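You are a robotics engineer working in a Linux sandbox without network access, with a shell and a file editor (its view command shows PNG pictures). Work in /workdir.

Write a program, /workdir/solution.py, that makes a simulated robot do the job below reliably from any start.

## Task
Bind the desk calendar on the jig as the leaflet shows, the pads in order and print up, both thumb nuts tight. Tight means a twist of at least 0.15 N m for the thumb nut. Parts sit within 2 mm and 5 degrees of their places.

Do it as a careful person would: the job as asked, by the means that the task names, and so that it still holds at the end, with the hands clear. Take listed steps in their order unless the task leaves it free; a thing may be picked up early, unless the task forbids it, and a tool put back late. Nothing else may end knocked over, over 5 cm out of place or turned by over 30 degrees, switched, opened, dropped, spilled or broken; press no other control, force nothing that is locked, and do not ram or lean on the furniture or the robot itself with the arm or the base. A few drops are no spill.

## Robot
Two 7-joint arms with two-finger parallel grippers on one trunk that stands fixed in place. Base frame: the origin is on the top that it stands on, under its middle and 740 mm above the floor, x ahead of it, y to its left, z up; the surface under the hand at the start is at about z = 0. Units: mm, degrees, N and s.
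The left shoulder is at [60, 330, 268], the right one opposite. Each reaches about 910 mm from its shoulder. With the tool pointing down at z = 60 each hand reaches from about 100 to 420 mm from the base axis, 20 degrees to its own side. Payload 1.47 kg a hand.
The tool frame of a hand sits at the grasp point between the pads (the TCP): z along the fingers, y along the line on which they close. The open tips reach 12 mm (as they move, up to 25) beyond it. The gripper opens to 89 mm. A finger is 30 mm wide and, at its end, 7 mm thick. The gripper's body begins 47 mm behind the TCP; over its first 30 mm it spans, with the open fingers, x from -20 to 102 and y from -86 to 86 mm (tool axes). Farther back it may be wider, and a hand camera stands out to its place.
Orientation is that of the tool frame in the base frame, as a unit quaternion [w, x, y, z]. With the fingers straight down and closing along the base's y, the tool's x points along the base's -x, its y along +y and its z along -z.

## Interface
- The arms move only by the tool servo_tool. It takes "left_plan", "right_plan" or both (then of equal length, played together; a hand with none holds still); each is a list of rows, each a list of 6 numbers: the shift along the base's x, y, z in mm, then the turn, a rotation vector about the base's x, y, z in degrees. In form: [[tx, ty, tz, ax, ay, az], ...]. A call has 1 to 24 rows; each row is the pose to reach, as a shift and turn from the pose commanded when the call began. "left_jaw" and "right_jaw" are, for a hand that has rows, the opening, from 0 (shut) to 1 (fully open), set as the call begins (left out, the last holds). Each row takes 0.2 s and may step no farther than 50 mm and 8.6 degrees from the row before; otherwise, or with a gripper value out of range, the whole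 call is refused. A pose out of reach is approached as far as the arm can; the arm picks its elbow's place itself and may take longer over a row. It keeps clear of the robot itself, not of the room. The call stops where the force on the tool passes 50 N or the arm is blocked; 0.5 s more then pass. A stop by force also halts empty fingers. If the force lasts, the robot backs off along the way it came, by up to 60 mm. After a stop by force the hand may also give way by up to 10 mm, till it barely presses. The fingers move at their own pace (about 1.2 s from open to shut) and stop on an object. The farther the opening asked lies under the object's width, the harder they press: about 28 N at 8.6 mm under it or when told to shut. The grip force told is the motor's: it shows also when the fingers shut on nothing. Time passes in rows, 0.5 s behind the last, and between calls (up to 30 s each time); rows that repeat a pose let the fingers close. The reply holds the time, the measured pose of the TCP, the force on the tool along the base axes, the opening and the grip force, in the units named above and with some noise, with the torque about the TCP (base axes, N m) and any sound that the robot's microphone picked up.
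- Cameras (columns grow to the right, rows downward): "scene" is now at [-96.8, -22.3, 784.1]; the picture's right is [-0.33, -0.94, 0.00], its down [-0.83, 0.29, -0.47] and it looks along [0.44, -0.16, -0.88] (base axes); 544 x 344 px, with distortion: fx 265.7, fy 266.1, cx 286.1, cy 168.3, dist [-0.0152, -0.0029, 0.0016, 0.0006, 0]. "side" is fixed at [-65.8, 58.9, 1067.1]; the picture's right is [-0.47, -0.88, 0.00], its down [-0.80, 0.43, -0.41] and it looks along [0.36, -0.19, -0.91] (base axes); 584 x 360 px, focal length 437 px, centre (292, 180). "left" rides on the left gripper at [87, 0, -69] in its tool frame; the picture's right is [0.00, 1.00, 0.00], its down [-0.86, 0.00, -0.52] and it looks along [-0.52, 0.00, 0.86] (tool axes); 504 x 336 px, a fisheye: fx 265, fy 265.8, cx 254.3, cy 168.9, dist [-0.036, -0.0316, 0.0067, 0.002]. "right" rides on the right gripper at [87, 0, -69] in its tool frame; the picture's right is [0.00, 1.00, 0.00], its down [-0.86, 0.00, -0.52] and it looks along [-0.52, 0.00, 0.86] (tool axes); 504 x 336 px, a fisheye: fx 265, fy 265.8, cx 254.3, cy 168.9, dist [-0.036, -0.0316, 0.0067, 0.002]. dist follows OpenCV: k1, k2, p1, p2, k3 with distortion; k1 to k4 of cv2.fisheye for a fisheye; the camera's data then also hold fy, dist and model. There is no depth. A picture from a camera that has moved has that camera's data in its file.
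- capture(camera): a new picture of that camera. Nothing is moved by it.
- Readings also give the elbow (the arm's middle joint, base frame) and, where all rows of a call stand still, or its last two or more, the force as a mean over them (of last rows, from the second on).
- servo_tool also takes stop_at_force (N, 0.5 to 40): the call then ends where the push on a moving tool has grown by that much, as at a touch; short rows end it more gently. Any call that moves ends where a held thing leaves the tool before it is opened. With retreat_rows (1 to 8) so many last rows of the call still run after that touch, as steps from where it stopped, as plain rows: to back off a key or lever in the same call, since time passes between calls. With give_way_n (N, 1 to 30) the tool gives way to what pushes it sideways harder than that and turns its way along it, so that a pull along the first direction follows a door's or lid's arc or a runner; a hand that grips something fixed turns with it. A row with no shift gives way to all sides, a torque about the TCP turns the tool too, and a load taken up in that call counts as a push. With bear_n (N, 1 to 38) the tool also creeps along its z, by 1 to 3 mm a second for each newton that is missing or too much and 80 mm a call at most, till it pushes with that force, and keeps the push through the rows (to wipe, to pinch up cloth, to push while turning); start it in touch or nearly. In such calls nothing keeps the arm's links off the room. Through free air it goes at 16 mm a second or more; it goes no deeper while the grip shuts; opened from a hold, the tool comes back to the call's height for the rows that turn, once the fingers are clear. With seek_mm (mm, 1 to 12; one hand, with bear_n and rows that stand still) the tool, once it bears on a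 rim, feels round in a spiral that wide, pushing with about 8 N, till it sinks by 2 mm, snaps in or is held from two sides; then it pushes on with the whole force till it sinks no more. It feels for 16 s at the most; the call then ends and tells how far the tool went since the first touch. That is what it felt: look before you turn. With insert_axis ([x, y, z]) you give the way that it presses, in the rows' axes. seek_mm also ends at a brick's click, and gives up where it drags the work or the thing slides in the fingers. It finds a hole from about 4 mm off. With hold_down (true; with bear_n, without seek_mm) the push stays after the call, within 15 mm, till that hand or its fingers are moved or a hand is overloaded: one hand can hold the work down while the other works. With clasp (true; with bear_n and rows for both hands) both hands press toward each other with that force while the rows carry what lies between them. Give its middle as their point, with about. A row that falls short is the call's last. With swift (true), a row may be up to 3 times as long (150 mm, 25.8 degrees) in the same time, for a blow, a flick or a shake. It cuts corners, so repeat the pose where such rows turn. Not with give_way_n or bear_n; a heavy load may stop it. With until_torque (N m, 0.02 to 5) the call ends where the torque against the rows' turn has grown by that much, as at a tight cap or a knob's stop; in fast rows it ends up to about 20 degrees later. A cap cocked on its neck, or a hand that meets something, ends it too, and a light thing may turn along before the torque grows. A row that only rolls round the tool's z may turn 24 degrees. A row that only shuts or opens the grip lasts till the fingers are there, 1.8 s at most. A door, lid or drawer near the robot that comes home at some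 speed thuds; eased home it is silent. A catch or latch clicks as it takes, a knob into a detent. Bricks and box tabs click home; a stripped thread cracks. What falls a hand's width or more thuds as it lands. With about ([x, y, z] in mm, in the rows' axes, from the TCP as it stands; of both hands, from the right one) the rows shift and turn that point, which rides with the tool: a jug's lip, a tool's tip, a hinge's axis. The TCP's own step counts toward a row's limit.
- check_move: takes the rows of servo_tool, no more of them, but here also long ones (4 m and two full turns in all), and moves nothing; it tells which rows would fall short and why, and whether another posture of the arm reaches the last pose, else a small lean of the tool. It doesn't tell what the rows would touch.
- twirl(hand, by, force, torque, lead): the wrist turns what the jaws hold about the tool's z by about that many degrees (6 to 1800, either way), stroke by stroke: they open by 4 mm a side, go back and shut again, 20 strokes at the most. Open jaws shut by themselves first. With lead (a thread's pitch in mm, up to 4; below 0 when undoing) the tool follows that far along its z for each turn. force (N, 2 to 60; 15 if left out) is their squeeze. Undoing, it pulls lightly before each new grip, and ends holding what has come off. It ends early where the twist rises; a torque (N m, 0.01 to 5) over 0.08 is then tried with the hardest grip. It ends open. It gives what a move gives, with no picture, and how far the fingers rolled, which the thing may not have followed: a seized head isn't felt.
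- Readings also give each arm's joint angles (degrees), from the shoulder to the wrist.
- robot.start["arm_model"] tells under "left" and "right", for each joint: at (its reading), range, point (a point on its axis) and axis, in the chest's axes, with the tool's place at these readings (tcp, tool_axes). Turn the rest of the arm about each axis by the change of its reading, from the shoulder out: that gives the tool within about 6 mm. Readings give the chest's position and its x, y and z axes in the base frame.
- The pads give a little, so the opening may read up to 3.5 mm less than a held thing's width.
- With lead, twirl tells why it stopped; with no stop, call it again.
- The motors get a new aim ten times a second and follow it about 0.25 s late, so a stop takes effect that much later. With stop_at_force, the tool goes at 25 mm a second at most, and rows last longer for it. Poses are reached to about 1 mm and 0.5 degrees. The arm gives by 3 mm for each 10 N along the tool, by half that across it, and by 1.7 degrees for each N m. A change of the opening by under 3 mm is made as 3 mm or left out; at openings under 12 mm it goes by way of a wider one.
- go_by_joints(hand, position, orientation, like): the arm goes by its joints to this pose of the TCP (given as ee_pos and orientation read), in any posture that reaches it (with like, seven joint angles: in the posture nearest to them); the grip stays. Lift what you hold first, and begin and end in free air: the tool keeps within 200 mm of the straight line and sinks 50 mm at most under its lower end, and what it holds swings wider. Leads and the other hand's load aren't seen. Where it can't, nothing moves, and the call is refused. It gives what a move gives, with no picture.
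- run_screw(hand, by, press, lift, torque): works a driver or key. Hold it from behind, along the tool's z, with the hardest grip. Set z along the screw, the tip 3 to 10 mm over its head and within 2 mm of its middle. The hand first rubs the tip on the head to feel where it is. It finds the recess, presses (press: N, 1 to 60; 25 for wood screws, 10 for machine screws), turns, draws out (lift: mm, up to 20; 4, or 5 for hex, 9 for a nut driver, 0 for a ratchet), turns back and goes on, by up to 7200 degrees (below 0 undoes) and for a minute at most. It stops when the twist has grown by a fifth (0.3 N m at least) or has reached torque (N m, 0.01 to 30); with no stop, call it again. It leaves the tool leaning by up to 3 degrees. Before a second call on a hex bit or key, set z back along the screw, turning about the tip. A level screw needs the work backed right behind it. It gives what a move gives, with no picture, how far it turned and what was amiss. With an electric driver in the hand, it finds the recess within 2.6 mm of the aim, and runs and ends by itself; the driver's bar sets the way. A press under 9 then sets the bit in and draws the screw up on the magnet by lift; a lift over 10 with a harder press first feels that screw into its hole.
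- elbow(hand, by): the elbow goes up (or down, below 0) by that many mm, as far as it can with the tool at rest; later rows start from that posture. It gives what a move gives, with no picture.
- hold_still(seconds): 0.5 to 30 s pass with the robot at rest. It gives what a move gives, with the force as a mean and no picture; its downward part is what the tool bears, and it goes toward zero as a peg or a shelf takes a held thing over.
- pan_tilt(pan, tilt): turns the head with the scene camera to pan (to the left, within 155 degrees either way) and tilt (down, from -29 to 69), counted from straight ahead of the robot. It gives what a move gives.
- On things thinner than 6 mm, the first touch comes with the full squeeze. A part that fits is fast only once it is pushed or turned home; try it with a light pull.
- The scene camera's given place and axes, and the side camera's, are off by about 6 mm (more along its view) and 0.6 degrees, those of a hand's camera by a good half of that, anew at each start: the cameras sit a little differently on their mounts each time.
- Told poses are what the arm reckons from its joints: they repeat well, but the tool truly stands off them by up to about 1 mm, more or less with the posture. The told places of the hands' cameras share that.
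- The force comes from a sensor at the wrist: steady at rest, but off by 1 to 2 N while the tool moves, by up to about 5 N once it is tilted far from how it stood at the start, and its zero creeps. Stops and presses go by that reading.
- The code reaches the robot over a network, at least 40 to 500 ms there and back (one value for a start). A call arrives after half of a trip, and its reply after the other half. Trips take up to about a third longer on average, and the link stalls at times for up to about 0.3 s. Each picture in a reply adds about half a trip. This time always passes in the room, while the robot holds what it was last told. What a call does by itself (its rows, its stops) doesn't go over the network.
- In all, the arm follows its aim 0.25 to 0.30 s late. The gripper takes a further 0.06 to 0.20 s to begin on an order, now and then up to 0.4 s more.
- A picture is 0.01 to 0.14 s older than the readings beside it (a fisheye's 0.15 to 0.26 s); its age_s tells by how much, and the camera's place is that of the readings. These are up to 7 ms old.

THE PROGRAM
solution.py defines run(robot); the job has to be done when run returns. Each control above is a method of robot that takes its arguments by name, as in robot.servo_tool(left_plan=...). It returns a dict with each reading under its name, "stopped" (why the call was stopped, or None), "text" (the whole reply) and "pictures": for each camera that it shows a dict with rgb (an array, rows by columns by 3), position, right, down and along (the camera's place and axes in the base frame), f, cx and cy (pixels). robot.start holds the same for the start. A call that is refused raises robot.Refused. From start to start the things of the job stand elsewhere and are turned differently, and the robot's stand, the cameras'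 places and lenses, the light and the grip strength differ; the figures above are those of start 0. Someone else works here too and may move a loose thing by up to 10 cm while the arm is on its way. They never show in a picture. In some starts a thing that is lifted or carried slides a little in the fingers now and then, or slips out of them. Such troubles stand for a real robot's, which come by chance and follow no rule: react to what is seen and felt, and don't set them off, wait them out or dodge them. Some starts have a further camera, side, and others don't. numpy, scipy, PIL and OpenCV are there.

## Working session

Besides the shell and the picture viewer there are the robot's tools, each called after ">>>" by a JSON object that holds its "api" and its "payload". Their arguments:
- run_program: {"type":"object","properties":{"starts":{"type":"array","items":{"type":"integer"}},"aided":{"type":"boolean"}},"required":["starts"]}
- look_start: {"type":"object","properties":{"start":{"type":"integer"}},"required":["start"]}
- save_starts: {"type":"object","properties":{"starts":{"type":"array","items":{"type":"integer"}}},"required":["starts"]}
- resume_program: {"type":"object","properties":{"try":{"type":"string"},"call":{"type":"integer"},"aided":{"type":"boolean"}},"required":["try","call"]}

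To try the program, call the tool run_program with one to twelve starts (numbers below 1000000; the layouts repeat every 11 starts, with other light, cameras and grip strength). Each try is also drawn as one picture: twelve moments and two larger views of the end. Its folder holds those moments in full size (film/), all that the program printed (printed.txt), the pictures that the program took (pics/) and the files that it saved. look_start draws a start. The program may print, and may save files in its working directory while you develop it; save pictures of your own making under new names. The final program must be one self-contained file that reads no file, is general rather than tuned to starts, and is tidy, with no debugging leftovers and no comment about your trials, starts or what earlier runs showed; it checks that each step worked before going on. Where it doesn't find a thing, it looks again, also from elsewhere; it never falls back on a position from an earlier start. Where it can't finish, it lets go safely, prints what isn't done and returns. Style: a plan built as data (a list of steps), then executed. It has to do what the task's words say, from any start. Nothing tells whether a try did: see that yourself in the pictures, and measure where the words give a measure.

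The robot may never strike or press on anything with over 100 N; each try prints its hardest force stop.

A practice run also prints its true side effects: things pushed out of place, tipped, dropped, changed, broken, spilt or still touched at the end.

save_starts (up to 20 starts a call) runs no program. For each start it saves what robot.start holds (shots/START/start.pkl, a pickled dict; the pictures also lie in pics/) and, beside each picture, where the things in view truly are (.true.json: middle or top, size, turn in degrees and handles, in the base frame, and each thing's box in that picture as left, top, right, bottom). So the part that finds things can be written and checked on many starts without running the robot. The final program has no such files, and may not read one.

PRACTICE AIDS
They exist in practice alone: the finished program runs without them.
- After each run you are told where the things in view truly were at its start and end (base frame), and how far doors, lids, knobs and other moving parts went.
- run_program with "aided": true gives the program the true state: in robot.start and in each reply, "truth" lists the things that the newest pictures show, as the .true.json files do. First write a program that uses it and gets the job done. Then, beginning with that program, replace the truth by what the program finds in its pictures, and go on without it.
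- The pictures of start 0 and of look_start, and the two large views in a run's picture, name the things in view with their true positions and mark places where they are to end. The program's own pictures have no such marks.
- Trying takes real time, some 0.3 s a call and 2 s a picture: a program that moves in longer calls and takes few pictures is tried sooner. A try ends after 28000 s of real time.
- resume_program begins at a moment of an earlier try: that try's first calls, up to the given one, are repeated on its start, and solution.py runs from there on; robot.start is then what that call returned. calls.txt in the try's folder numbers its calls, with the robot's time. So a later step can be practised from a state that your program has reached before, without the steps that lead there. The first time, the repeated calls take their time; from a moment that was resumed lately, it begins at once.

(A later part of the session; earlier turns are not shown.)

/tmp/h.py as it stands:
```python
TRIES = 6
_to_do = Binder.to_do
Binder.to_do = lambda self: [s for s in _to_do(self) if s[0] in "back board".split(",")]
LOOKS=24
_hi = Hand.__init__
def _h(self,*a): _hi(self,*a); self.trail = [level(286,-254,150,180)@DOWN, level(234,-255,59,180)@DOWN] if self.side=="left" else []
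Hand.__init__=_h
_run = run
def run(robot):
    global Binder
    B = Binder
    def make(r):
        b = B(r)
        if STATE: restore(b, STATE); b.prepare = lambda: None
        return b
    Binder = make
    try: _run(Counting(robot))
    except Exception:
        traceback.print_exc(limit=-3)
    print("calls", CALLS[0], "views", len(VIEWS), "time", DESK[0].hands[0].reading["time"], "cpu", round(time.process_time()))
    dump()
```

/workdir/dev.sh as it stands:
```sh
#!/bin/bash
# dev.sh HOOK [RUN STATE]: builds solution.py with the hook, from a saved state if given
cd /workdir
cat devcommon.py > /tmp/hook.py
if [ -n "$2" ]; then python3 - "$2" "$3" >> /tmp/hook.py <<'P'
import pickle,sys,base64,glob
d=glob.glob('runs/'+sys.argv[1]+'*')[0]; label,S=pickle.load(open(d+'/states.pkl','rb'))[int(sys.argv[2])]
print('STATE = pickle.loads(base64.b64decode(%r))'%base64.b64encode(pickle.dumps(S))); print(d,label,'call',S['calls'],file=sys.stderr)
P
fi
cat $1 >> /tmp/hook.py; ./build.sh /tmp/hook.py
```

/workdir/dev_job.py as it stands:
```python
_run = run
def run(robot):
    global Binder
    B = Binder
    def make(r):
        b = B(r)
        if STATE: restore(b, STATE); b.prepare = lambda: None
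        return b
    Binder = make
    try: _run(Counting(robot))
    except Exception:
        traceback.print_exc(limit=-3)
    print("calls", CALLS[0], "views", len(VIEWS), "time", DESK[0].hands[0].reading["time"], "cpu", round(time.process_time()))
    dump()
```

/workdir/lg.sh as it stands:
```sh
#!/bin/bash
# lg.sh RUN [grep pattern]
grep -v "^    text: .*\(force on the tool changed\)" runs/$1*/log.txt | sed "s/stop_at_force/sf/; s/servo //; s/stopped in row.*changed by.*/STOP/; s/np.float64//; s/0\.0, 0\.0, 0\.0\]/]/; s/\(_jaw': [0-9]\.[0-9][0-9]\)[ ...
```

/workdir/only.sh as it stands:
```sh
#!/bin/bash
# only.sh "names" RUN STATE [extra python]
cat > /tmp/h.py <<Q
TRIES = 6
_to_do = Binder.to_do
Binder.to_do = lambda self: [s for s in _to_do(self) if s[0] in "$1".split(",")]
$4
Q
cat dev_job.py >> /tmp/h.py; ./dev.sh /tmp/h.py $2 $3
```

>>> {"api": "resume_program", "payload": {"try": "040_start137", "call": 191, "aided": true}}

```text
start 137: the program ran to its end; ended at 1052 s after 162 calls; force stops 0; side effects: none; picture: runs/043_start137/film.png
truly, at the start (base frame, mm): back board middle [354.0, -452.0, 19.0], turned -88.0 degrees; orange pad middle [177.0, 249.0, 20.0], turned -90.0 degrees; yellow pad middle [447.0, -449.0, 20.0], turned -88.0 degrees; pink pad middle [363.0, 248.0, 20.0], turned -90.0 degrees; blue pad middle [261.0, -455.0, 20.0], turned -88.0 degrees; green cover middle [270.0, 248.0, 19.0], turned -90.0 degrees; walnut header bar middle [194.0, -22.0, 5.0], turned 163.0 degrees; binding post middle [410.0, -180.0, 25.0], turned -81.0 degrees; binding post middle [244.0, 102.0, 25.0], turned -127.0 degrees; thumb nut middle [195.0, -193.0, 7.0], turned 7.0 degrees; thumb nut middle [329.0, -141.0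, 7.0], turned -128.0 degrees; leaflet middle [583.0, -125.0, 133.0], turned -88.0 degrees; pad board middle [354.0, -452.0, 9.0], turned -88.0 degrees; pocket notebook middle [597.0, -580.0, 6.0], turned -86.0 degrees; scented candle middle [610.0, 267.0, 600.0], turned -80.0 degrees
truly, at the end (base frame, mm): back board middle [282.0, -175.0, 32.0], turned 89.0 degrees; orange pad middle [177.0, 249.0, 20.0], turned -90.0 degrees; yellow pad middle [447.0, -449.0, 20.0], turned -88.0 degrees; pink pad middle [363.0, 248.0, 20.0], turned -90.0 degrees; blue pad middle [261.0, -455.0, 20.0], turned -88.0 degrees; green cover middle [270.0, 248.0, 19.0], turned -90.0 degrees; walnut header bar middle [194.0, -22.0, 5.0], turned 163.0 degrees; binding post middle [300.0, -130.0, 51.0], turned -90.0 degrees; binding post middle [300.0, -220.0, 51.0], turned 180.0 degrees; thumb nut middle [195.0, -193.0, 7.0], turned 7.0 degrees; thumb nut middle [340.0, -140.0, 7.0], turned -131.0 degrees; pad board middle [270.0, 248.0, 9.0], turned -90.0 degrees; pad board middle [354.0, -452.0, 9.0], turned -88.0 degrees; twine ball middle [627.0, 390.0, 37.0], turned -86.0 degrees; pocket notebook middle [597.0, -580.0, 6.0], turned -86.0 degrees; scented candle middle [610.0, 267.0, 600.0], turned -80.0 degrees
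The calendar is bound.
calls 353 views 20 time 1052.3 cpu 193
```

```bash
cd /workdir; ./lg.sh 043_start137 "=====|TROUBLE|STOP|choose|seen|bear" 150 | head -40; ./only.sh "green cover" 039_start141 15
```

```text
===== 0 ('advance', 'back board', None) call 191 cpu 1 wall 13
!!! TROUBLE the right arm has no free way
    seen thumb nut (339.3 -132.1 11.4 | 126.7 90.0 0.0) grain 1.08 sup 0.76
    seen thumb nut (336.4 -129.3 11.4 | 114.1 90.0 0.0) grain 0.86 sup 0.90
    seen thumb nut (333.9 -140.2 -0.0 | 0.0 0.0 -113.7) grain 0.93 sup 0.95
===== 1 ('rummage',) call 238 cpu 140 wall 405
!!! TROUBLE the right arm has no free way
    seen back board (347.2 -213.6 7.2 | -5.4 0.0 -174.9) grain 0.95 sup 0.94
    choose back board (347.2 -213.6 7.2 | -5.4 0.0 -174.9) None
    choose back board (347.2 -213.6 7.2 | -5.4 0.0 -174.9) ('right', (-0.3), '(353.4 -283.3 26.3 | -0.0 35.4 -84.9)', [-19.0, -31.0, 25.0, 142.0, 14.0
    seen back board (348.1 -213.9 7.3 | -5.0 0.9 -175.1) grain 0.98 sup 0.99
    seen back board (347.8 -213.8 6.9 | -4.8 -0.3 -174.8) grain 0.65 sup 0.99
325 992s r (14, [0.0, 0.0, -18.0, ]) {'sf': 3.0} -> (309.6 76.1 27.6 | -0.8 31.9 124.3) F [-1.1, 0.3, 1.4] M [-0.07, -0.1, 0.06] o 56.0 STOP
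    choose back board (350.0 20.0 0.0 | 0.0 0.0 35.1) ('right', (0.7), '(350.0 20.0 21.1 | 0.0 0.0 125.1)', [-19.0, -31.0, 25.0, 142.0, 14.0, 66.0, -1
    seen back board (350.1 19.9 0.3 | 0.0 0.0 35.1) grain 0.91 sup 0.79
    seen back board (350.1 19.9 0.1 | 0.0 0.0 35.0) grain 0.60 sup 0.80
===== 2 ('thread',) call 341 cpu 193 wall 941runs/039_start141 ('advance', 'green cover', None) call 254
```

>>> {"api": "resume_program", "payload": {"try": "039_start141", "call": 254, "aided": true}}

```text
start 141: the program ran to its end; ended at 619 s after 74 calls; force stops 0; side effects: none; picture: runs/044_start141/film.png
truly, at the start (base frame, mm): back board middle [350.0, -415.0, 19.0], turned -75.0 degrees; orange pad middle [274.0, 256.0, 20.0], turned -97.0 degrees; yellow pad middle [440.0, -392.0, 20.0], turned -75.0 degrees; pink pad middle [459.0, 234.0, 20.0], turned -97.0 degrees; blue pad middle [260.0, -439.0, 20.0], turned -75.0 degrees; green cover middle [366.0, 245.0, 19.0], turned -97.0 degrees; walnut header bar middle [429.0, 41.0, 5.0], turned -108.0 degrees; binding post middle [390.0, -116.0, 25.0], turned -26.0 degrees; binding post middle [215.0, -156.0, 25.0], turned 14.0 degrees; thumb nut middle [211.0, -8.0, 7.0], turned 167.0 degrees; thumb nut middle [542.0, -307.0, 7.0], turned 145.0 degrees; pad board middle [350.0, -415.0, 9.0], turned -75.0 degrees; leaflet middle [630.0, -18.0, 133.0], turned -89.0 degrees; scented candle middle [657.0, -60.0, 600.0], turned -81.0 degrees; pocket notebook middle [647.0, -580.0, 6.0], turned -86.0 degrees; pad board middle [366.0, 245.0, 9.0], turned -97.0 degrees
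truly, at the end (base frame, mm): back board middle [331.0, -175.0, 31.0], turned -90.0 degrees; orange pad middle [331.0, -176.0, 36.0], turned -90.0 degrees; yellow pad middle [332.0, -175.0, 42.0], turned -90.0 degrees; pink pad middle [331.0, -175.0, 48.0], turned -90.0 degrees; blue pad middle [331.0, -176.0, 54.0], turned -90.0 degrees; green cover middle [332.0, -175.0, 58.0], turned -90.0 degrees; walnut header bar middle [429.0, 41.0, 5.0], turned -108.0 degrees; binding post middle [350.0, -130.0, 51.0], turned -90.0 degrees; binding post middle [350.0, -220.0, 51.0], turned 0.0 degrees; thumb nut middle [211.0, -8.0, 7.0], turned 167.0 degrees; thumb nut middle [542.0, -307.0, 7.0], turned 145.0 degrees; pad board middle [366.0, 245.0, 9.0], turned -97.0 degrees; pad board middle [350.0, -415.0, 9.0], turned -75.0 degrees; leaflet middle [630.0, -18.0, 133.0], turned -89.0 degrees; pocket notebook middle [647.0, -580.0, 6.0], turned -86.0 degrees
Setback: the green cover slipped out of the fingers.
The calendar is bound.
calls 328 views 16 time 619.1 cpu 31
```

```bash
cd /workdir; ls runs | tail -3; ./lg.sh 044_start141 "=====|TROUBLE|choose|in_seat" 150 | head -20; ./only.sh "binding post" 039_start146 1 'LOOKS=30'
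```

```text
042_start137
043_start137
044_start141
===== 0 ('advance', 'green cover', None) call 254 cpu 1 wall 758
    fit in_seat green cover (330.8 -176.6 57.8 | -0.2 0.1 0.4) d [-1.05 -1.58  0.83 -0.22  0.09  0.51] shown 1.00 sup 0.86 open 0.08 miss 0.51
    fit in_seat green cover (332.5 -173.4 58.6 | -0.4 2.0 0.7) d [ 0.56  1.65  1.61 -0.37  1.97  0.8 ] shown 1.00 sup 0.76 open 0.56 miss 0.57
    choose green cover (329.1 -172.4 65.6 | 1.0 -23.6 -0.3) None
    choose green cover (329.1 -172.4 65.6 | 1.0 -23.6 -0.3) ('left', (0.82), '(329.1 -172.5 73.4 | 0.0 -0.9 90.1)', [-45.0, -28.0, 0.0, 143.0, 0.0, 65
    choose green cover (308.3 59.5 -0.0 | 0.0 0.0 91.2) ('right', (0.62), '(308.3 59.5 21.0 | 0.0 -0.0 -178.8)', [-19.0, -31.0, 25.0, 142.0, 14.0, 66.
!!! TROUBLE the green cover slipped out of the fingers
===== 1 ('advance', 'green cover', None) call 297 cpu 19 wall 942
    fit in_seat green cover (330.5 -175.6 54.2 | -0.3 -0.8 -0.1) d [-1.37 -0.56 -2.82 -0.29 -0.78  0.03] shown 1.00 sup 1.00 open 0.83 miss 0.20
    fit in_seat green cover (330.6 -174.9 54.4 | -0.1 -0.8 -0.1) d [-1.26  0.07 -2.6  -0.13 -0.8   0.04] shown 1.00 sup 0.98 open 0.77 miss 0.29
    choose green cover (345.8 -43.4 1.1 | 0.2 4.3 55.0) ('right', (0.46), '(323.7 -28.0 22.4 | 0.0 9.8 145.0)', [-19.0, -31.0, 25.0, 142.0, 14.0, 66.0
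===== 2 ('thread',) call 316 cpu 31 wall 1035
    fit in_seat green cover (331.9 -175.0 56.8 | -0.2 0.0 0.1) d [ 0.04  0.04 -0.18 -0.22  0.01  0.25] shown 1.00 sup 0.96 open 0.56 miss 0.35runs/039_start146 ('advance', 'binding post', 0) call 68
```

>>> {"api": "resume_program", "payload": {"try": "039_start146", "call": 68, "aided": true}}

```text
start 146: the program ran to its end; ended at 568 s after 193 calls; force stops 0; side effects: none; picture: runs/045_start146/film.png
truly, at the start (base frame, mm): back board middle [274.0, -367.0, 19.0], turned -96.0 degrees; orange pad middle [214.0, 265.0, 20.0], turned -71.0 degrees; yellow pad middle [366.0, -377.0, 20.0], turned -96.0 degrees; pink pad middle [390.0, 326.0, 20.0], turned -71.0 degrees; blue pad middle [181.0, -356.0, 20.0], turned -96.0 degrees; green cover middle [302.0, 296.0, 19.0], turned -71.0 degrees; walnut header bar middle [310.0, 41.0, 5.0], turned 17.0 degrees; binding post middle [314.0, -203.0, 25.0], turned -112.0 degrees; binding post middle [351.0, -219.0, 25.0], turned 144.0 degrees; thumb nut middle [167.0, -57.0, 7.0], turned 129.0 degrees; thumb nut middle [295.0, -121.0, 7.0], turned 90.0 degrees; leaflet middle [541.0, -60.0, 133.0], turned -90.0 degrees; pocket notebook middle [547.0, -530.0, 6.0], turned -86.0 degrees; pad board middle [274.0, -367.0, 9.0], turned -96.0 degrees; scented candle middle [557.0, -10.0, 600.0], turned -81.0 degrees; scented candle middle [558.0, 102.0, 600.0], turned -99.0 degrees
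truly, at the end (base frame, mm): back board middle [274.0, -367.0, 19.0], turned -96.0 degrees; orange pad middle [214.0, 265.0, 20.0], turned -71.0 degrees; yellow pad middle [366.0, -377.0, 20.0], turned -96.0 degrees; pink pad middle [390.0, 326.0, 20.0], turned -71.0 degrees; blue pad middle [181.0, -356.0, 20.0], turned -96.0 degrees; green cover middle [302.0, 296.0, 19.0], turned -71.0 degrees; walnut header bar middle [310.0, 41.0, 5.0], turned 17.0 degrees; binding post middle [250.0, -80.0, 51.0], turned 0.0 degrees; binding post middle [250.0, -170.0, 51.0], turned -91.0 degrees; thumb nut middle [167.0, -57.0, 7.0], turned 129.0 degrees; thumb nut middle [295.0, -121.0, 7.0], turned 90.0 degrees; pad board middle [302.0, 296.0, 9.0], turned -71.0 degrees; pad board middle [274.0, -367.0, 9.0], turned -96.0 degrees; twine ball middle [577.0, 440.0, 37.0], turned -86.0 degrees; pocket notebook middle [547.0, -530.0, 6.0], turned -86.0 degrees; scented candle middle [560.0, 317.0, 600.0], turned -80.0 degrees
Setback: the binding post does not lie as it was last seen.
Setback: no hand can take the binding post.
The calendar is bound.
calls 261 views 36 time 567.7 cpu 70
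```

```bash
cd /workdir; ./lg.sh 045_start146 "=====|TROUBLE|choose" 150 | head -30; cat src/3_view.py
```

```text
===== 0 ('advance', 'binding post', 0) call 68 cpu 1 wall 211
    choose binding post (351.8 -218.7 -0.2 | 0.0 0.0 53.5) ('left', (1.0), '(354.8 -214.7 54.7 | 0.0 -0.0 53.5)', [-30.0, -28.0, 0.0, 143.0, -0.0, 65.
!!! TROUBLE the binding post does not lie as it was last seen
===== 1 ('advance', 'binding post', 0) call 78 cpu 7 wall 253
    choose binding post (317.6 -206.9 7.2 | 180.0 84.0 140.9) None
    choose binding post (317.6 -206.9 7.2 | 180.0 84.0 140.9) None
    choose binding post (345.7 -213.1 7.2 | 180.0 84.0 -38.4) None
    choose binding post (345.7 -213.1 7.2 | 180.0 84.0 -38.4) None
===== 2 ('drag',) call 78 cpu 7 wall 253
    choose binding post (320.1 -209.1 7.2 | -180.0 84.0 140.7) None
    choose binding post (320.1 -209.1 7.2 | -180.0 84.0 140.7) None
    choose binding post (345.9 -213.4 7.2 | 180.0 84.0 -37.8) None
    choose binding post (345.9 -213.4 7.2 | 180.0 84.0 -37.8) None
===== 3 ('drag',) call 93 cpu 12 wall 317
    choose binding post (316.7 -207.7 7.2 | 180.0 84.0 140.7) None
    choose binding post (316.7 -207.7 7.2 | 180.0 84.0 140.7) None
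    choose binding post (344.7 -214.3 7.2 | -180.0 84.0 -37.7) None
    choose binding post (344.7 -214.3 7.2 | -180.0 84.0 -37.7) None
===== 4 ('drag',) call 111 cpu 32 wall 415
    choose binding post (316.2 -207.8 7.2 | 180.0 84.0 141.9) None
    choose binding post (316.2 -207.8 7.2 | 180.0 84.0 141.9) None
    choose binding post (345.5 -213.8 7.3 | -180.0 84.0 -37.2) None
    choose binding post (345.5 -213.8 7.3 | -180.0 84.0 -37.2) None
===== 5 ('drag',) call 129 cpu 40 wall 502
!!! TROUBLE no hand can take the binding post
===== 6 ('advance', 'binding post', 0) call 140 cpu 43 wall 554
    choose binding post (317.8 -207.5 7.2 | -180.0 84.0 139.8) None
    choose binding post (317.8 -207.5 7.2 | -180.0 84.0 139.8) ('right', (0.63), '(343.3 -229.0 28.4 | 0.0 -30.0 139.8)', [-10.0, -28.0, 0.0, 143.0, 0
    choose binding post (291.4 119.2 -0.0 | 0.0 0.0 19.1) ('right', (1.0), '(294.2 115.0 54.8 | 0.0 -0.0 -55.9)', [-10.0, -28.0, 0.0, 143.0, 0.0, 65.0
===== 7 ('set_post',) call 189 cpu 55 wall 718


# ---------------------------------------------------------------- pictures

class View:
    """One picture with its camera. mount corrects the camera's told place, in its own axes."""

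    def __init__(self, picture, robot_balls, leaflet=None, mount=(0.0,) * 6):
        axes = np.array([picture["right"], picture["down"], picture["along"]]).T
        self.told = shift(*picture["position"])
        self.told[:3, :3] = Rotation.from_matrix(axes).as_matrix()
        self.camera = self.told @ small_motion(mount)
        self.focal = np.array([picture["f"], picture.get("fy", picture["f"])])
        self.centre = np.array([picture["cx"], picture["cy"]])
        self.fisheye = picture.get("model") == "fisheye"
        self.lens = np.array(picture.get("dist", np.zeros(5)), float)
        self.screens = []   # boxes that hide what is behind them
        height, width = picture["rgb"].shape[:2]
        pixels = np.stack(np.meshgrid(np.arange(1.5, width, 4), np.arange(1.5, height, 4)), axis=-1)
        rays = self.rays(pixels)
        free = self.free_of(rays, *robot_balls)
        if leaflet is not None:
            free &= self.beside(rays, leaflet)
        if self.fisheye:
            free &= np.linalg.norm(pixels - self.centre, axis=-1) < 0.98 * self.focal[0]
        self.free = cv2.resize(np.float32(free), (width, height), interpolation=cv2.INTER_NEAREST)
        tone = np.log(np.float32(picture["rgb"]) + 6)
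        colour = np.dstack([tone[..., 0] - tone[..., 1], tone[..., 2] - tone[..., 1], tone[..., 1]])
        coarse = cv2.resize(colour, free.shape[::-1], interpolation=cv2.INTER_AREA)
        self.colour = colour - np.float32(wood_among(coarse[free & (rays[..., 2] < -0.5)]))
        self.balanced = np.exp(self.colour[..., 2:] + np.insert(self.colour[..., :2], 1, 0, axis=-1))
        self.brass = self.balanced @ np.float32([0.5, 0.5, -1])

    def free_of(self, rays, centres, radii):
        """Which rays pass all these balls."""
        offsets = centres - self.camera[:3, 3]
        distances = np.linalg.norm(offsets, axis=1)
        ahead = distances > radii + 10
        grazing = np.sqrt(1 - (radii[ahead] / distances[ahead]) ** 2)
        hit = (rays @ unit(offsets[ahead]).T > grazing).any(axis=-1)
        return cv2.dilate(np.uint8(hit), np.ones((3, 3))) == 0

    def beside(self, rays, leaflet):
        """Which rays miss the leaflet, whose drawings look like the parts."""
        into = inverse(leaflet @ turn(y=LEAFLET_LEAN))
        eye, rays = carry(into, self.camera[:3, 3]), rays @ into[:3, :3].T
        depth = -eye[0] / np.where(rays[..., 0] == 0, 1e-9, rays[..., 0])
        across, up = eye[1] + depth * rays[..., 1], eye[2] + depth * rays[..., 2]
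        return (depth < 0) | (np.abs(across) > LEAFLET_WIDTH / 2) | (up < 10) | (up > LEAFLET_HEIGHT)

    def project(self, points, camera=None):
        seen = carry(inverse(self.camera if camera is None else camera), points)
        x, y, z = seen[..., 0], seen[..., 1], seen[..., 2]
        if self.fisheye:
            radius = np.hypot(x, y) + 1e-9
            angle = np.minimum(np.arctan2(radius, z), 1.3)
            scale = angle * np.polyval([*self.lens[::-1], 1], angle ** 2) / radius
            x, y = x * scale, y * scale
        else:
            k1, k2, p1, p2, k3 = self.lens
            x, y = x / np.maximum(z, 1), y / np.maximum(z, 1)
            r2 = np.minimum(x * x + y * y, 4)
            scale = np.polyval([k3, k2, k1, 1], r2)
            x, y = (x * scale + 2 * p1 * x * y + p2 * (r2 + 2 * x * x),
                    y * scale + 2 * p2 * x * y + p1 * (r2 + 2 * y * y))
        return np.stack([x, y], axis=-1) * self.focal + self.centre

    def rays(self, pixels):
        plain = ((np.asarray(pixels, float) - self.centre) / self.focal).reshape(-1, 1, 2)
        undistort = cv2.fisheye.undistortPoints if self.fisheye else cv2.undistortPoints
        straight = undistort(plain, np.eye(3), self.lens).reshape(np.shape(pixels))
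        return unit(np.insert(straight, 2, 1.0, axis=-1)) @ self.camera[:3, :3].T

    def on_level(self, pixels, z):
        """The points at height z that these pixels show."""
        rays, eye = self.rays(pixels), self.camera[:3, 3]
        return eye + rays * (z - eye[2]) / np.minimum(rays[..., 2:], -0.02)

    def grain(self, point):
        """How many mm a pixel spans at this point."""
        return np.linalg.norm(point - self.camera[:3, 3]) / self.focal[0]

    def shows(self, points):
        """Which of these points lie in the picture, with neither the robot nor a screen before them."""
        shown = sample(self.free, self.project(points)) > 0.5
        for into, half in self.screens:
            eye = carry(into, self.camera[:3, 3])
            faces = (np.outer((-1, 1), half + (2, 2, -1))[:, None] - eye) / (carry(into, points) - eye + 1e-9)
            shown &= faces.min(axis=0).max(axis=1) > np.minimum(faces.max(axis=0).min(axis=1), 1)
        return shown

    def has_room_at(self, point):
        """Whether this point lies above the desk and within no screen."""
        return point[2] > 0 and all(np.any(np.abs(carry(into, point)) > half) for into, half in self.screens)

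    def floors_at(self, point, margin):
        """The heights of the screens' tops that come within margin of this point, seen from above."""
        return {round(top_of((into, half))) for into, half in self.screens
                if into[2, 2] > 0.999 and np.all(np.abs(carry(into, point)[:2]) < half[:2] + margin)}

    def likeness(self, name):
        """For each pixel, from 0 to 1, how much it has this thing's colour. Walnut has the desk's
        hue, but in any shade it is darker and bluer."""
        offset = colour_offset(self.colour, name)
        if name == "header bar":
            return np.exp(-0.1 * offset[..., 0] ** 4) * np.clip(self.colour @ np.float32([0, 1.6, -0.8]), 0, 1)
        return np.exp(-0.5 * (offset ** 2).sum(axis=-1))


def colour_offset(colours, name):
    """How far these colours lie from the thing's, in spreads. In the shade all things look warmer."""
    offset = colours - np.float32(COLOURS[name])
    return (offset + offset[..., 2:] * np.float32(SHADE_TINT)) / np.float32(COLOUR_SPREAD)


def small_motion(step):
    return shift(*step[:3]) @ turn(*step[3:])


def sample(image, pixels, order=cv2.INTER_LINEAR):
    """The image's values at these pixels; zero outside it."""
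    places = np.float32(pixels).reshape(len(pixels), -1, 2)
    return cv2.remap(image, places, None, order).reshape(pixels.shape[:-1] + image.shape[2:])


def wood_among(colours):
    """The colour of the desk's wood: the commonest one near that of wood in white light."""
    wood = np.array([*WOOD, 5.0])
    for width in (0.16, 0.1, 0.07, 0.05):
        near = colours[np.linalg.norm(colours[:, :2] - wood[:2], axis=1) < width]
        if len(near) > 50:
            wood = np.median(near, axis=0)
    return wood
```

```bash
cd /workdir; cat src/4_find.py
```

```text
# ---------------------------------------------------------------- finding things in a picture

def rectangle(width, length, z, x=0.0, y=0.0):
    return np.array([(x + a * width / 2, y + b * length / 2, z) for a, b in ((-1, -1), (1, -1), (1, 1), (-1, 1))])


def ring(radius, z, x=0.0, y=0.0):
    angles = np.radians(np.arange(0, 360, 10))
    return np.c_[x + radius * np.cos(angles), y + radius * np.sin(angles), np.full(len(angles), z)]


def shape_of(name):
    """The convex bodies whose outline shows this thing, and the openings in its top."""
    if name == "jig":
        return [rectangle(*JIG_SIZE)], [rectangle(POCKET_SIDE, POCKET_SIDE, JIG_SIZE[2], POCKET_X, y)
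                                        for y in (-HOLE_Y, HOLE_Y)]
    if name == "binding post":
        head = [rectangle(POST_HEAD, POST_HEAD, z) for z in (0, POST_HEAD_HEIGHT)]
        shaft = [ring(POST_RADIUS, POST_HEAD_HEIGHT), ring(POST_RADIUS, POST_LENGTH - 9),
                 ring(POST_RADIUS - 1, POST_LENGTH)]
        return [np.vstack(head), np.vstack(shaft)], []
    if name == "thumb nut":
        collar = [ring(COLLAR_RADIUS, z) for z in (0, COLLAR_HEIGHT)]
        wheel = [ring(NUT_RADIUS, z) for z in (COLLAR_HEIGHT, NUT_HEIGHT)]
        return [np.vstack(collar), np.vstack(wheel)], []
    sheet = SHEETS[name]
    body = np.vstack([rectangle(*sheet.size[:2], z) for z in (sheet.size[2], 0)])
    return [body], [ring(HOLE_RADIUS, sheet.size[2], sheet.hole_x, y) for y in (-HOLE_Y, HOLE_Y)]


# How far a held part may well be off where it is expected: across, along and up, and round these.
HELD_FREEDOM = {"binding post": (2, 2, 1, 2, 2, 8), "thumb nut": (2, 2, 0.5, 1, 1, 0), "sheet": (2, 3, 1.5, 3, 1, 2)}
SLANTS = ((0, 0), (0, 15), (0, -15), (12, 0), (-12, 0), (0, 35), (0, -35), (0, 60), (0, -60), (0, 90), (0, -90))
LEANS = (25, 40, 55, 70, 82, 110, 125, 140, 155)
SHAPES = {name: shape_of(name) for name in ["jig", "binding post", "thumb nut", *SHEETS]}


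def resting(name, tilt):
    """The pose of a part that is tilted so about its y and touches the level z = 0."""
    return shift(z=-carry(turn(y=tilt), np.vstack(SHAPES[name][0]))[:, 2].min()) @ turn(y=tilt)


def points_in(name, spacing):
    """Points throughout a box round the part, in its own frame."""
    corners = np.vstack(SHAPES[name][0])
    spans = zip(corners.min(axis=0), corners.max(axis=0))
    return np.array(list(itertools.product(*(np.linspace(a, b, int((b - a) / spacing) + 2) for a, b in spans))))


def propped(name, pose):
    """Whether a part at this pose needs something to lean on."""
    return all(abs(tilt_of(pose) - tilt) > 4 for tilt in BRASS.get(name, (0,)))


def resting_freedom(name, pose):
    """As HELD_FREEDOM, for a part that rests at this pose."""
    if name in BRASS:
        return (5, 5, 2, 0, 8, 15) if propped(name, pose) else (5, 5, 0.5, 0, 0, 15)
    return (5, 5, 2, 2, 3, 3) if propped(name, pose) else (5, 5, 0.5, 0.5, 0.5, 3)


def outline(view, name, pose, top_only=False):
    """Points on the thing's visible edges in its own frame, with their outward directions in the
    picture, and whether each lies on an opening."""
    def flat(points):
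        seen = carry(inverse(view.camera) @ pose, points)
        return seen[:, :2] / np.maximum(seen[:, 2:], 1)

    bodies, openings = SHAPES[name]
    if name in SHEETS and facing(view, pose) < 0:
        over = shift(z=SHEETS[name].size[2]) @ turn(x=180)
        bodies, openings = ([carry(over, points) for points in group] for group in (bodies, openings))
    bodies = [bodies[0][:4]] if top_only else bodies
    hulls = [body[cv2.convexHull(np.float32(flat(body)), returnPoints=False)[:, 0]] for body in bodies + openings]
    found = []
    for index, hull in enumerate(hulls):
        sides = np.roll(hull, -1, axis=0) - hull
        pixels = view.project(carry(pose, np.vstack([hull, hull[:1]])))
        run = np.r_[0, np.cumsum(np.linalg.norm(np.diff(pixels, axis=0), axis=1) + 1e-6)]
        count = int(np.clip(run[-1] / 2, 12, 140))
        along = np.interp((np.arange(count) + 0.5) * run[-1] / count, run, np.arange(len(run)))
        side = along.astype(int)
        points = hull[side] + sides[side] * (along - side)[:, None]
        ahead = unit(view.project(carry(pose, points + 0.1 * unit(sides[side]))) - view.project(carry(pose, points)))
        opening = index >= len(bodies)
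        keep = np.ones(count, bool)
        for other in hulls[:len(bodies)]:
            if other is not hull and not opening:
                border = np.float32(flat(other))
                keep &= [cv2.pointPolygonTest(border, tuple(point), False) < 0 for point in flat(points)]
        outward = ahead[:, ::-1] * ((-1, 1) if opening else (1, -1))
        found.append((points[keep], outward[keep], np.full(keep.sum(), opening)))
    return [np.concatenate(column) for column in zip(*found)]


def edges_near(view, image, pixels, outward, reach):
    """The edge within reach of each pixel: how far outward it lies, and how strong it is. In an
    image of one channel, only a fall counts as an edge."""
    steps = np.arange(-reach - 1, reach + 1.01, 0.25)
    line = pixels[:, None] + steps[:, None] * outward[:, None]
    across = (outward[:, ::-1] * (1, -1))[:, None]
    profile = sum(sample(image, line + k * across, cv2.INTER_CUBIC) for k in (-1, 0, 1)) / 3
    fall = profile[:, :-6] - profile[:, 6:]
    strength = fall if image.ndim == 2 else np.linalg.norm(fall, axis=2)
    steps = steps[3:-3]
    peak = np.clip((strength * np.exp(-0.5 * (steps / reach) ** 2)).argmax(axis=1), 1, len(steps) - 2)
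    before, at, after = (strength[np.arange(len(pixels)), peak + k] for k in (-1, 0, 1))
    offset = steps[peak] + 0.25 * np.clip(0.5 * (before - after) / np.minimum(before - 2 * at + after, -1e-6), -1, 1)
    return offset, np.where(np.abs(offset) < reach, at, 0)


@dataclass
class Sighting:
    """A thing's pose as fitted to a picture, and the edges that bear it out."""
    name: str
    pose: np.ndarray
    grain: float        # mm to a pixel
    miss: float         # how many pixels the edges lie off, on average
    shown: float        # the share of its outline that the picture shows
    support: float      # the share of that where an edge lies as it should
    openings: float     # the same for its openings
    points: np.ndarray
    pixels: np.ndarray
    outward: np.ndarray


def fit(view, name, pose, freedom, reach):
    """Lays the thing's outline on the picture's edges within reach mm of it. freedom tells, across,
    along and up and round these, how far from pose it may well be. A sheet's sides stand out from what
    is behind them in one light and from its top in another, so both outlines are tried."""
    outlines = (True, False) if name in SHEETS and abs(facing(view, pose)) > 0.3 else (False,)
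    return min((fit_outline(view, name, pose, freedom, reach, top_only) for top_only in outlines),
               key=lambda seen: seen.miss)


def fit_outline(view, name, pose, freedom, reach, top_only):
    freedom = np.array(freedom, float)
    rough, fine = (view.brass, view.brass) if name in BRASS else (view.likeness(name), view.balanced)
    frame, values = level(*pose[:3, 3], yaw_of(pose)), np.zeros(6)
    own = inverse(frame) @ pose

    def moved(values):
        return frame @ small_motion(values * freedom) @ own

    widest = max(3.0, reach / view.grain(pose[:3, 3]))
    for span in (*np.geomspace(widest, 2.0, 2 + int(np.log2(widest))), 1.5):
        now = moved(values)
        points, outward, opening = outline(view, name, now, top_only)
        pixels = view.project(carry(now, points))
        shown = view.shows(carry(now, points))
        offset, strength = edges_near(view, rough if span > 3.5 else fine, pixels, outward, span)
        used = shown & (strength > EDGE)
        pixels += offset[:, None] * outward

        def misses(values):
            return ((view.project(carry(moved(values), points)) - pixels) * outward).sum(axis=1)

        scale = max(0.3, span / 4)
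        for _ in range(6):
            miss = misses(values)
            slope = np.array([misses(values + 1e-3 * step) - miss for step in np.eye(6)]).T / 1e-3
            weighted = slope.T * used / (scale ** 2 + miss ** 2) / 4
            values -= np.linalg.solve(weighted @ slope + np.eye(6), weighted @ miss + values)
    miss = np.where(used, np.abs(misses(values)), 1.5)
    good, pose = shown & (miss < 0.9), moved(values)
    support, openings = (good[part].sum() / max(shown[part].sum(), 12) for part in (~opening, opening))
    return Sighting(name, pose, view.grain(pose[:3, 3]), (miss[shown].sum() + 1) / (shown.sum() + 1),
                    shown[~opening].mean(), support, openings, points[good], pixels[good], outward[good])


def best_places(view, name, z, inside, around, region, cell, yaws, count=3):
    """The level poses in region (x, y, reach) where the top view at height z shows this thing's
    colour inside a shape, another one around it and an edge between them; the best come first."""
    x, y, reach = region
    local = np.arange(-260, 261, cell)
    radius = max(np.hypot(*np.meshgrid(local, local))[around(*np.meshgrid(local, local))]) // cell + 1
    local = np.arange(-radius, radius + 1) * cell
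    steps = np.arange(-(reach // cell) - radius, reach // cell + radius + 1) * cell
    pixels = view.project(np.stack(np.meshgrid(x + steps, y + steps, z, indexing="ij"), axis=-1)[:, :, 0])
    free = sample(view.free, pixels)
    like = (sample(view.likeness(name), pixels) - 0.5) * free
    rim = cv2.morphologyEx(sample(view.balanced, pixels), cv2.MORPH_GRADIENT, np.ones((3, 3))).max(axis=2)
    rim = np.minimum(rim / 0.2, 1) * free
    scores = []
    for yaw in np.radians(yaws):
        u = local[:, None] * np.cos(yaw) + local * np.sin(yaw)
        v = local * np.cos(yaw) - local[:, None] * np.sin(yaw)
        within, outside = np.float32(inside(u, v)), np.float32(around(u, v) & ~inside(u, v))
        border = cv2.dilate(within, np.ones((3, 3))) * outside
        core = cv2.erode(within, np.ones((5, 5)))
        score = cv2.filter2D(like, -1, within / within.sum() - outside / outside.sum())
        score += 0.3 * cv2.filter2D(rim, -1, border / border.sum() - 0.5 * core / core.sum())
        scores.append(score[int(radius):-int(radius), int(radius):-int(radius)])
    scores, steps, places = np.array(scores), steps[int(radius):-int(radius)], []
    for _ in range(count):
        k, i, j = np.unravel_index(scores.argmax(), scores.shape)
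        places.append((scores[k, i, j], level(x + steps[i], y + steps[j], z, yaws[k])))
        scores[:, np.hypot(steps[:, None] - steps[i], steps - steps[j]) < 30] = -1
    return places


def framed_places(view, name, z, region, cell, count=3):
    """As best_places, but going by the edges round all four sides of a sheet: kraft card hardly
    differs from the desk in colour."""
    x, y, reach = region
    width, length = (round(side / 2 / cell) for side in SHEETS[name].size[:2])
    middle = int(reach / cell) + length + 3
    steps = np.arange(-middle, middle + 1) * cell
    grid = np.stack(np.meshgrid(steps, steps, 0, indexing="ij"), axis=-1)[:, :, 0]
    picture = np.dstack([view.colour * np.float32([20, 7, 2.7]), view.likeness(name) * view.free])
    top, places = sample(picture, view.project(grid + (x, y, z))), []
    top[x + steps < DESK_BEGINS, :, 3] = 0
    for yaw in range(-90, 90, 3):
        turned, sides = cv2.warpAffine(top, cv2.getRotationMatrix2D((middle, middle), -yaw, 1), top.shape[:2]), []
        for axis, half, run in ((0, width, (2 * length - 4, 1)), (1, length, (1, 2 * width - 2))):
            line = cv2.blur(turned[..., :3], run)
            edge = np.linalg.norm(np.roll(line, 1, axis) - np.roll(line, -1, axis), axis=-1)
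            edge = np.minimum(cv2.dilate(edge, np.ones((3, 3))), 1)
            sides += [np.roll(edge, way * half, axis) for way in (1, -1)]
        score = np.sort(sides, axis=0)[:2].mean(axis=0) * cv2.blur(turned[..., 3], (2 * length - 2, 2 * width - 2)) ** 3
        best = np.unravel_index(score.argmax(), score.shape)
        places.append((score[best], level(x, y, z, yaw) @ shift(*grid[best])))
    places.sort(key=lambda place: -place[0])
    return [(score, pose) for index, (score, pose) in enumerate(places)
            if all(apart(pose, better) > 20 for _, better in places[:index])][:count]


def facing(view, pose):
    """The cosine of the angle between a thing's z and the way to the camera."""
    return unit(carry(inverse(pose), view.camera[:3, 3]))[2]


def coloured_as(view, seen, names=COLOURS, across=(-0.7, 0.7), along=(-0.9, 0.9)):
    """The one of these names whose colour a patch on the top of this flat thing is most like; None
    if the patch is hidden. The patch is given in shares of the half width and half length."""
    top = SHAPES[seen.name][0][0]
    grid = np.stack(np.meshgrid(np.linspace(*across, 7), np.linspace(*along, 21), 1), axis=-1).reshape(-1, 3)
    pixels = view.project(carry(seen.pose, grid * top.max(axis=0)))
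    colours = sample(view.colour, pixels)[sample(view.free, pixels) > 0.5]
    if len(colours) < 20:
        return None
    colour = np.median(colours, axis=0)
    return min(names, key=lambda name: np.linalg.norm(colour_offset(colour, name)))


def blank(view, seen):
    """Whether the upper face of a sheet is without print; None if too little of it shows."""
    across, along = np.meshgrid(np.arange(-24, 12), np.arange(-70, 71))
    face = carry(seen.pose, np.c_[across.ravel(), along.ravel(), np.full(across.size, SHEETS[seen.name].size[2])])
    tone = sample(view.colour[..., 2], view.project(face)).reshape(across.shape)
    shown = cv2.erode(np.uint8(view.shows(face).reshape(across.shape)), np.ones((13, 13))) > 0
    detail = np.abs(cv2.GaussianBlur(tone, (0, 0), 0.8) - cv2.GaussianBlur(tone, (0, 0), 4))
    return np.percentile(detail[shown], 90) < 0.035 if shown.mean() > 0.5 and seen.grain < 1.2 else None


def plausible(view, seen):
    """Whether a sighting of the jig or of a sheet is plain to see, has its colour and lies in free room."""
    over = carry(seen.pose, (0, 0, SHAPES[seen.name][0][0][0, 2] + 3))
    return (seen.shown > 0.5 and (seen.grain < 1.45 or seen.name == "jig")
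            and facing(view, seen.pose) > (-0.1 if on_edge(seen) else 0.4)
            and coloured_as(view, seen) == seen.name and view.has_room_at(over))


def best_of(view, sightings):
    """The plausible sighting of the jig or of a sheet that the edges bear out best, if well enough."""
    def borne_out(seen):
        if seen.name == "jig":
            return seen.support > 0.6
        return seen.support + seen.openings - seen.miss > (1.0 if seen.name == "header bar" else 1.15)

    good = [seen for seen in sightings if borne_out(seen) and plausible(view, seen)]
    return max(good, key=lambda seen: seen.support + seen.openings, default=None)


def find_flat(view, name, z, region, cell=2.5, fallen=False):
    """A sighting of the jig or of a sheet that lies in region with its underside near z, or None.
    A sheet that has fallen may lie aslant, and the bar may stand on its edge."""
    width, length, height = JIG_SIZE if name == "jig" else SHEETS[name].size
    places = best_places(view, name, z + height,
                         lambda u, v: (np.abs(u) <= width / 2) & (np.abs(v) <= length / 2),
                         lambda u, v: (np.abs(u) <= width / 2 + 10) & (np.abs(v) <= length / 2 + 10),
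                         region, cell, np.arange(-90, 90, 4))
    if name == "back board":
        places = framed_places(view, name, z + height, region, cell) + places[:2]
    places = [place @ level(0, 0, -height, way) for score, place in places if score > 0.15 for way in (0, 180)]
    sightings = [fit(view, name, place, (10, 10, 5, 0, 0, 10), 2 * cell) for place in places]
    found = best_of(view, sightings)
    if found and name != "jig":
        found = best_of(view, [rested(view, found)])
    if fallen and (found is None or found.miss > 0.35):
        others = [aslant(view, seen) for seen in [seen for seen in sightings if plausible(view, seen)][:1]]
        others += [edgewise(view, place) for place in places if name == "header bar"]
        other = best_of(view, [seen for seen in others if seen.shown > 0.7 and upheld(view, seen)])
        found = other if other and (found is None or other.miss < found.miss - 0.1) else found
    return found if found is None or not fallen or upheld(view, found) else None


def upheld(view, seen):
    """Whether a sheet touches the desk or one of the view's screens."""
    points = carry(seen.pose, points_in(seen.name, 5))
    return points[:, 2].min() < 7 or gap_to_boxes(points[None], 0, view.screens) < 7


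def on_edge(seen):
    return seen.name == "header bar" and abs(seen.pose[2, 0]) > 0.98


def edgewise(view, place):
    """The sighting of the bar as it stands on its edge on the desk, near this level pose."""
    name = "header bar"
    foot = at_height(place, 0) @ shift(-SHEETS[name].size[2] / 2)
    poses = (foot @ shift(y=along) @ resting(name, 90) for along in (-15, 0, 15))
    return min((fit(view, name, pose, (8, 10, 0.5, 0, 2, 5), 8.0) for pose in poses), key=lambda seen: seen.miss)


def rested(view, seen):
    """The sighting of a level sheet, set down on whatever lies about that high under it."""
    top, sightings = carry(seen.pose, [(0, 0, SHEETS[seen.name].size[2])]), []
    for floor in {0, RAIL_HEIGHT, *view.floors_at(seen.pose[:3, 3], 30)}:
        if abs(seen.pose[2, 3] - floor) < 7:
            x, y, _ = view.on_level(view.project(top), top[0, 2] - seen.pose[2, 3] + floor)[0]
            sightings.append(fit(view, seen.name, level(x, y, floor, yaw_of(seen.pose)), (5, 5, 0.3, 0, 0, 3), 2.0))
    return min(sightings or [seen], key=lambda seen: seen.miss)


def aslant(view, seen):
    """The sighting of a sheet that is free to tilt, and to lie the other way round."""
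    for turns, reach in ((SLANTS, 8.0), (SLANTS[:5], 4.0), (((0, 0, 0), (0, 0, 180)), 2.0)):
        seen = min((fit(view, seen.name, seen.pose @ turn(*way), (8, 8, 12, 12, 15, 6), reach) for way in turns),
                   key=lambda seen: seen.miss)
    return seen


def find_leaflet(view, jig):
    """The pose of the middle of the leaflet's lower edge, or None."""
    half = LEAFLET_WIDTH / 2
    (score, pose), = best_places(
        view, "leaflet", 8.0, lambda u, v: (u >= 0) & (u <= 36) & (np.abs(v) <= half),
        lambda u, v: (u >= -12) & (u <= 36) & (np.abs(v) <= half + 30),
        (jig[0, 3] + 200, jig[1, 3] + 80, 240), 4.0, np.arange(-20, 21, 2), 1)
    return pose @ shift(z=-8) if score > 0.35 else None


def rests_of(name, tilt):
    """The poses, so far as they look different, of a brass part that rests at this tilt."""
    yaws = range(0, 360, 10) if tilt % 180 else range(0, 90, 15) if name == "binding post" else (0,)
    return [turn(z=yaw) @ resting(name, tilt) for yaw in yaws]


def silhouette(view, name, pose, corner, size):
    """The pixels that a brass part covers in a window of the picture."""
    mask = np.zeros(size[::-1], np.uint8)
    for body in SHAPES[name][0]:
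        hull = cv2.convexHull(np.int32(np.round(8 * (view.project(carry(pose, body)) - corner))))
        cv2.fillConvexPoly(mask, hull, 1, shift=3)
    return mask


def without(view, things, screens=()):
    """The view with these things, each a name and a pose, blotted out, and with these screens."""
    rest = copy.copy(view)
    rest.screens = screens
    for name, pose in things:
        mask = silhouette(view, name, pose, np.zeros(2), view.free.shape[::-1])
        rest.free = rest.free * (1 - cv2.dilate(mask, np.ones((9, 9))))
    return rest


def brass_blobs(view):
    """Each patch of brass in the picture, as the corner of a window and the mask within it."""
    blue = cv2.GaussianBlur(view.colour[..., 1], (0, 0), 0.7)
    near = cv2.dilate(np.uint8(blue < -0.4), np.ones((7, 7))) > 0
    mask = near & ((blue < -0.28) & (view.brass > 0.06) | (view.brass > 0.16)) & (view.free > 0.5)
    mask = cv2.morphologyEx(np.uint8(mask), cv2.MORPH_CLOSE, np.ones((3, 3)))
    for contour in cv2.findContours(mask, cv2.RETR_EXTERNAL, cv2.CHAIN_APPROX_NONE)[0]:
        x, y, width, height = cv2.boundingRect(contour)
        margin = max(width, height)
        corner = np.array([x - margin, y - margin])
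        blob, hull = np.zeros((2, height + 2 * margin, width + 2 * margin), np.uint8)
        cv2.drawContours(blob, [contour - corner], 0, 1, cv2.FILLED)
        cv2.fillConvexPoly(hull, cv2.convexHull(contour - corner), 1)
        if blob.sum() >= 25:
            window = np.stack(np.meshgrid(*map(np.arange, blob.shape[::-1])), axis=-1) + corner
            glint = sample(view.colour[..., 2], window) > 0.3
            yield corner, blob | hull & glint


def middle_of(mask):
    return np.argwhere(mask).mean(axis=0)[::-1]


def middle_of_brass(name):
    return 0, 0, 0.45 * POST_LENGTH if name == "binding post" else 0.7 * NUT_HEIGHT


def laid_on(view, name, rest, floor, corner, blob):
    """How well the part, resting so, can cover the blob, and the pose in which it does."""
    middle = middle_of_brass(name)
    height = floor + carry(rest, middle)[2]
    pose = shift(*view.on_level([corner + middle_of(blob)], height)[0] - carry(rest, middle)) @ rest
    for _ in range(2):
        mask = silhouette(view, name, pose, corner, blob.shape[::-1])
        if mask.any():
            now, then = view.on_level([corner + middle_of(mask), corner + middle_of(blob)], height)
            pose = shift(*then - now) @ pose
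    mask = silhouette(view, name, pose, corner, blob.shape[::-1])
    return (mask & blob).sum() / (mask | blob).sum(), pose


def pieces_of(view, name, corner, blob):
    """The two pieces of the blob that look most like such a part on the desk: parts that touch each
    other make one blob."""
    masks = [silhouette(view, name, laid_on(view, name, rest, 0, corner, blob)[1], corner, blob.shape[::-1])
             for tilt in BRASS[name] for rest in rests_of(name, tilt)]
    for _ in range(2):
        matches = []
        for mask in filter(np.any, masks):
            grown = cv2.dilate(mask, np.ones((5, 5)))
            x, y, width, height = cv2.boundingRect(grown)
            pattern = (1.5 * mask - 0.5 * grown)[y:y + height, x:x + width] / mask.sum()
            _, score, _, place = cv2.minMaxLoc(cv2.matchTemplate(np.float32(blob), np.float32(pattern), cv2.TM_CCORR))
            matches.append((score, np.roll(mask, (place[1] - y, place[0] - x), axis=(0, 1))))
        cover = cv2.dilate(max(matches, key=lambda match: match[0], default=(0, blob))[1], np.ones((3, 3)))
        if (blob & cover).any():
            yield blob & cover
        blob = blob & (1 - cover)


def gap_to_screens(view, name, pose):
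    """How far a brass part at this pose is from the nearest of the view's screens."""
    points = np.vstack(SHAPES[name][0])
    if name == "binding post":
        points = np.vstack([points, *(ring(POST_RADIUS, z) for z in range(6, 42, 3))])
    return gap_to_boxes(carry(pose, points)[None], 0, view.screens)


def made_out(view, corner, blob, floors, tilts):
    """The sighting that explains a patch of brass best, as a part that rests at one of these heights
    and at one of the tilts given for its name; None if that is not plain."""
    matches = []
    for floor, name in itertools.product(floors, tilts):
        for tilt in tilts[name]:
            laid = [laid_on(view, name, rest, floor, corner, blob) for rest in rests_of(name, tilt)]
            laid = [(overlap, pose) for overlap, pose in laid
                    if tilt in BRASS[name] or abs(gap_to_screens(view, name, pose)) < 4]
            laid.sort(key=lambda match: -match[0])
            matches += [(overlap, name, pose, floor) for overlap, pose in laid[:4 if tilt % 180 else 1]]
    least, readings = max([0.5] + [match[0] - 0.15 for match in matches]), []
    for overlap, name, pose, floor in matches:
        seen = fit(view, name, pose, resting_freedom(name, pose), 2.0) if overlap > least else None
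        if seen and gap_to_screens(view, name, seen.pose) > -4:
            doubt = seen.miss + 0.18 * toppled(seen) + 0.15 * (floor > 0) - 0.5 * bore_shown(view, seen)
            readings.append((doubt, seen))
    if not readings:
        return None
    seen = min(readings, key=lambda reading: reading[0])[1]
    support, least_free, coarsest = (0.75, 0.9, 1.1) if toppled(seen) else (0.7, 0.8, 1.6)
    free = sample(view.free, view.project(carry(seen.pose, outline(view, seen.name, seen.pose)[0]))).mean()
    plain = seen.support > support and free > least_free and seen.shown > 0.55 and seen.grain < coarsest
    return seen if plain else None


def lacks_brass(view, name, pose, floor=0.0):
    """Whether the view shows the place where a brass part has its axis above floor, and no brass there."""
    top = POST_LENGTH if name == "binding post" else NUT_HEIGHT
    axis = carry(pose, np.linspace((0, 0, max(0.3 * top, floor - pose[2, 3] + 1)), (0, 0, top - 1.5), 16))
    pixels = view.project(axis)[view.shows(axis)]
    return len(pixels) > 7 and np.mean(sample(view.colour[..., 1], pixels) < -0.25) < 0.3


def bore_shown(view, seen):
    """From 0 to 1, how plainly a nut's dark bore shows where the sighting has it."""
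    if seen.name != "thumb nut" or facing(view, seen.pose) > -0.3:
        return 0.0
    bore, rim = (sample(view.colour[..., 2], view.project(carry(seen.pose, ring(radius, 0)))) for radius in (1.4, 5.2))
    return float(np.clip((np.percentile(rim, 25) - np.percentile(bore, 15) - 0.25) / 0.5, 0, 1))


def toppled(part):
    return part.name in BRASS and tilt_of(part.pose) > 20


def find_brass(view, fallen):
    """Sightings of the posts and nuts that rest on the desk or on the view's screens, and the places
    of brass that could not be made out. Parts with the fallen names may also lean on a screen."""
    found, doubts = [], []
    for corner, blob in brass_blobs(view):
        def place(floor):
            return view.on_level([corner + middle_of(blob)], floor + 8)

        grain = view.grain(place(0))
        area = blob.sum() * grain ** 2
        if grain > 2.2 or not 100 < area < 2000:
            continue
        nearby = view.floors_at(place(0)[0], 80)
        floors = {0} | {floor for floor in nearby if floor in view.floors_at(place(floor)[0], 2)}
        seen = made_out(view, corner, blob, floors, BRASS) if grain < 1.6 else None
        if seen is None and nearby and grain < 1.2:
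            seen = made_out(view, corner, blob, floors, {name: LEANS for name in fallen if name in BRASS})
        if seen:
            found.append(seen)
            continue
        doubts.append(place(max(floors))[0])
        if floors == {0} and area > 550 and grain < 1.2:
            found += filter(None, (made_out(view, corner, piece, floors, BRASS)
                                   for name in BRASS for piece in pieces_of(view, name, corner, blob)))
    found.sort(key=lambda seen: seen.miss)
    return [seen for index, seen in enumerate(found)
            if all(apart(seen.pose, better.pose) > 10 for better in found[:index])], doubts
```

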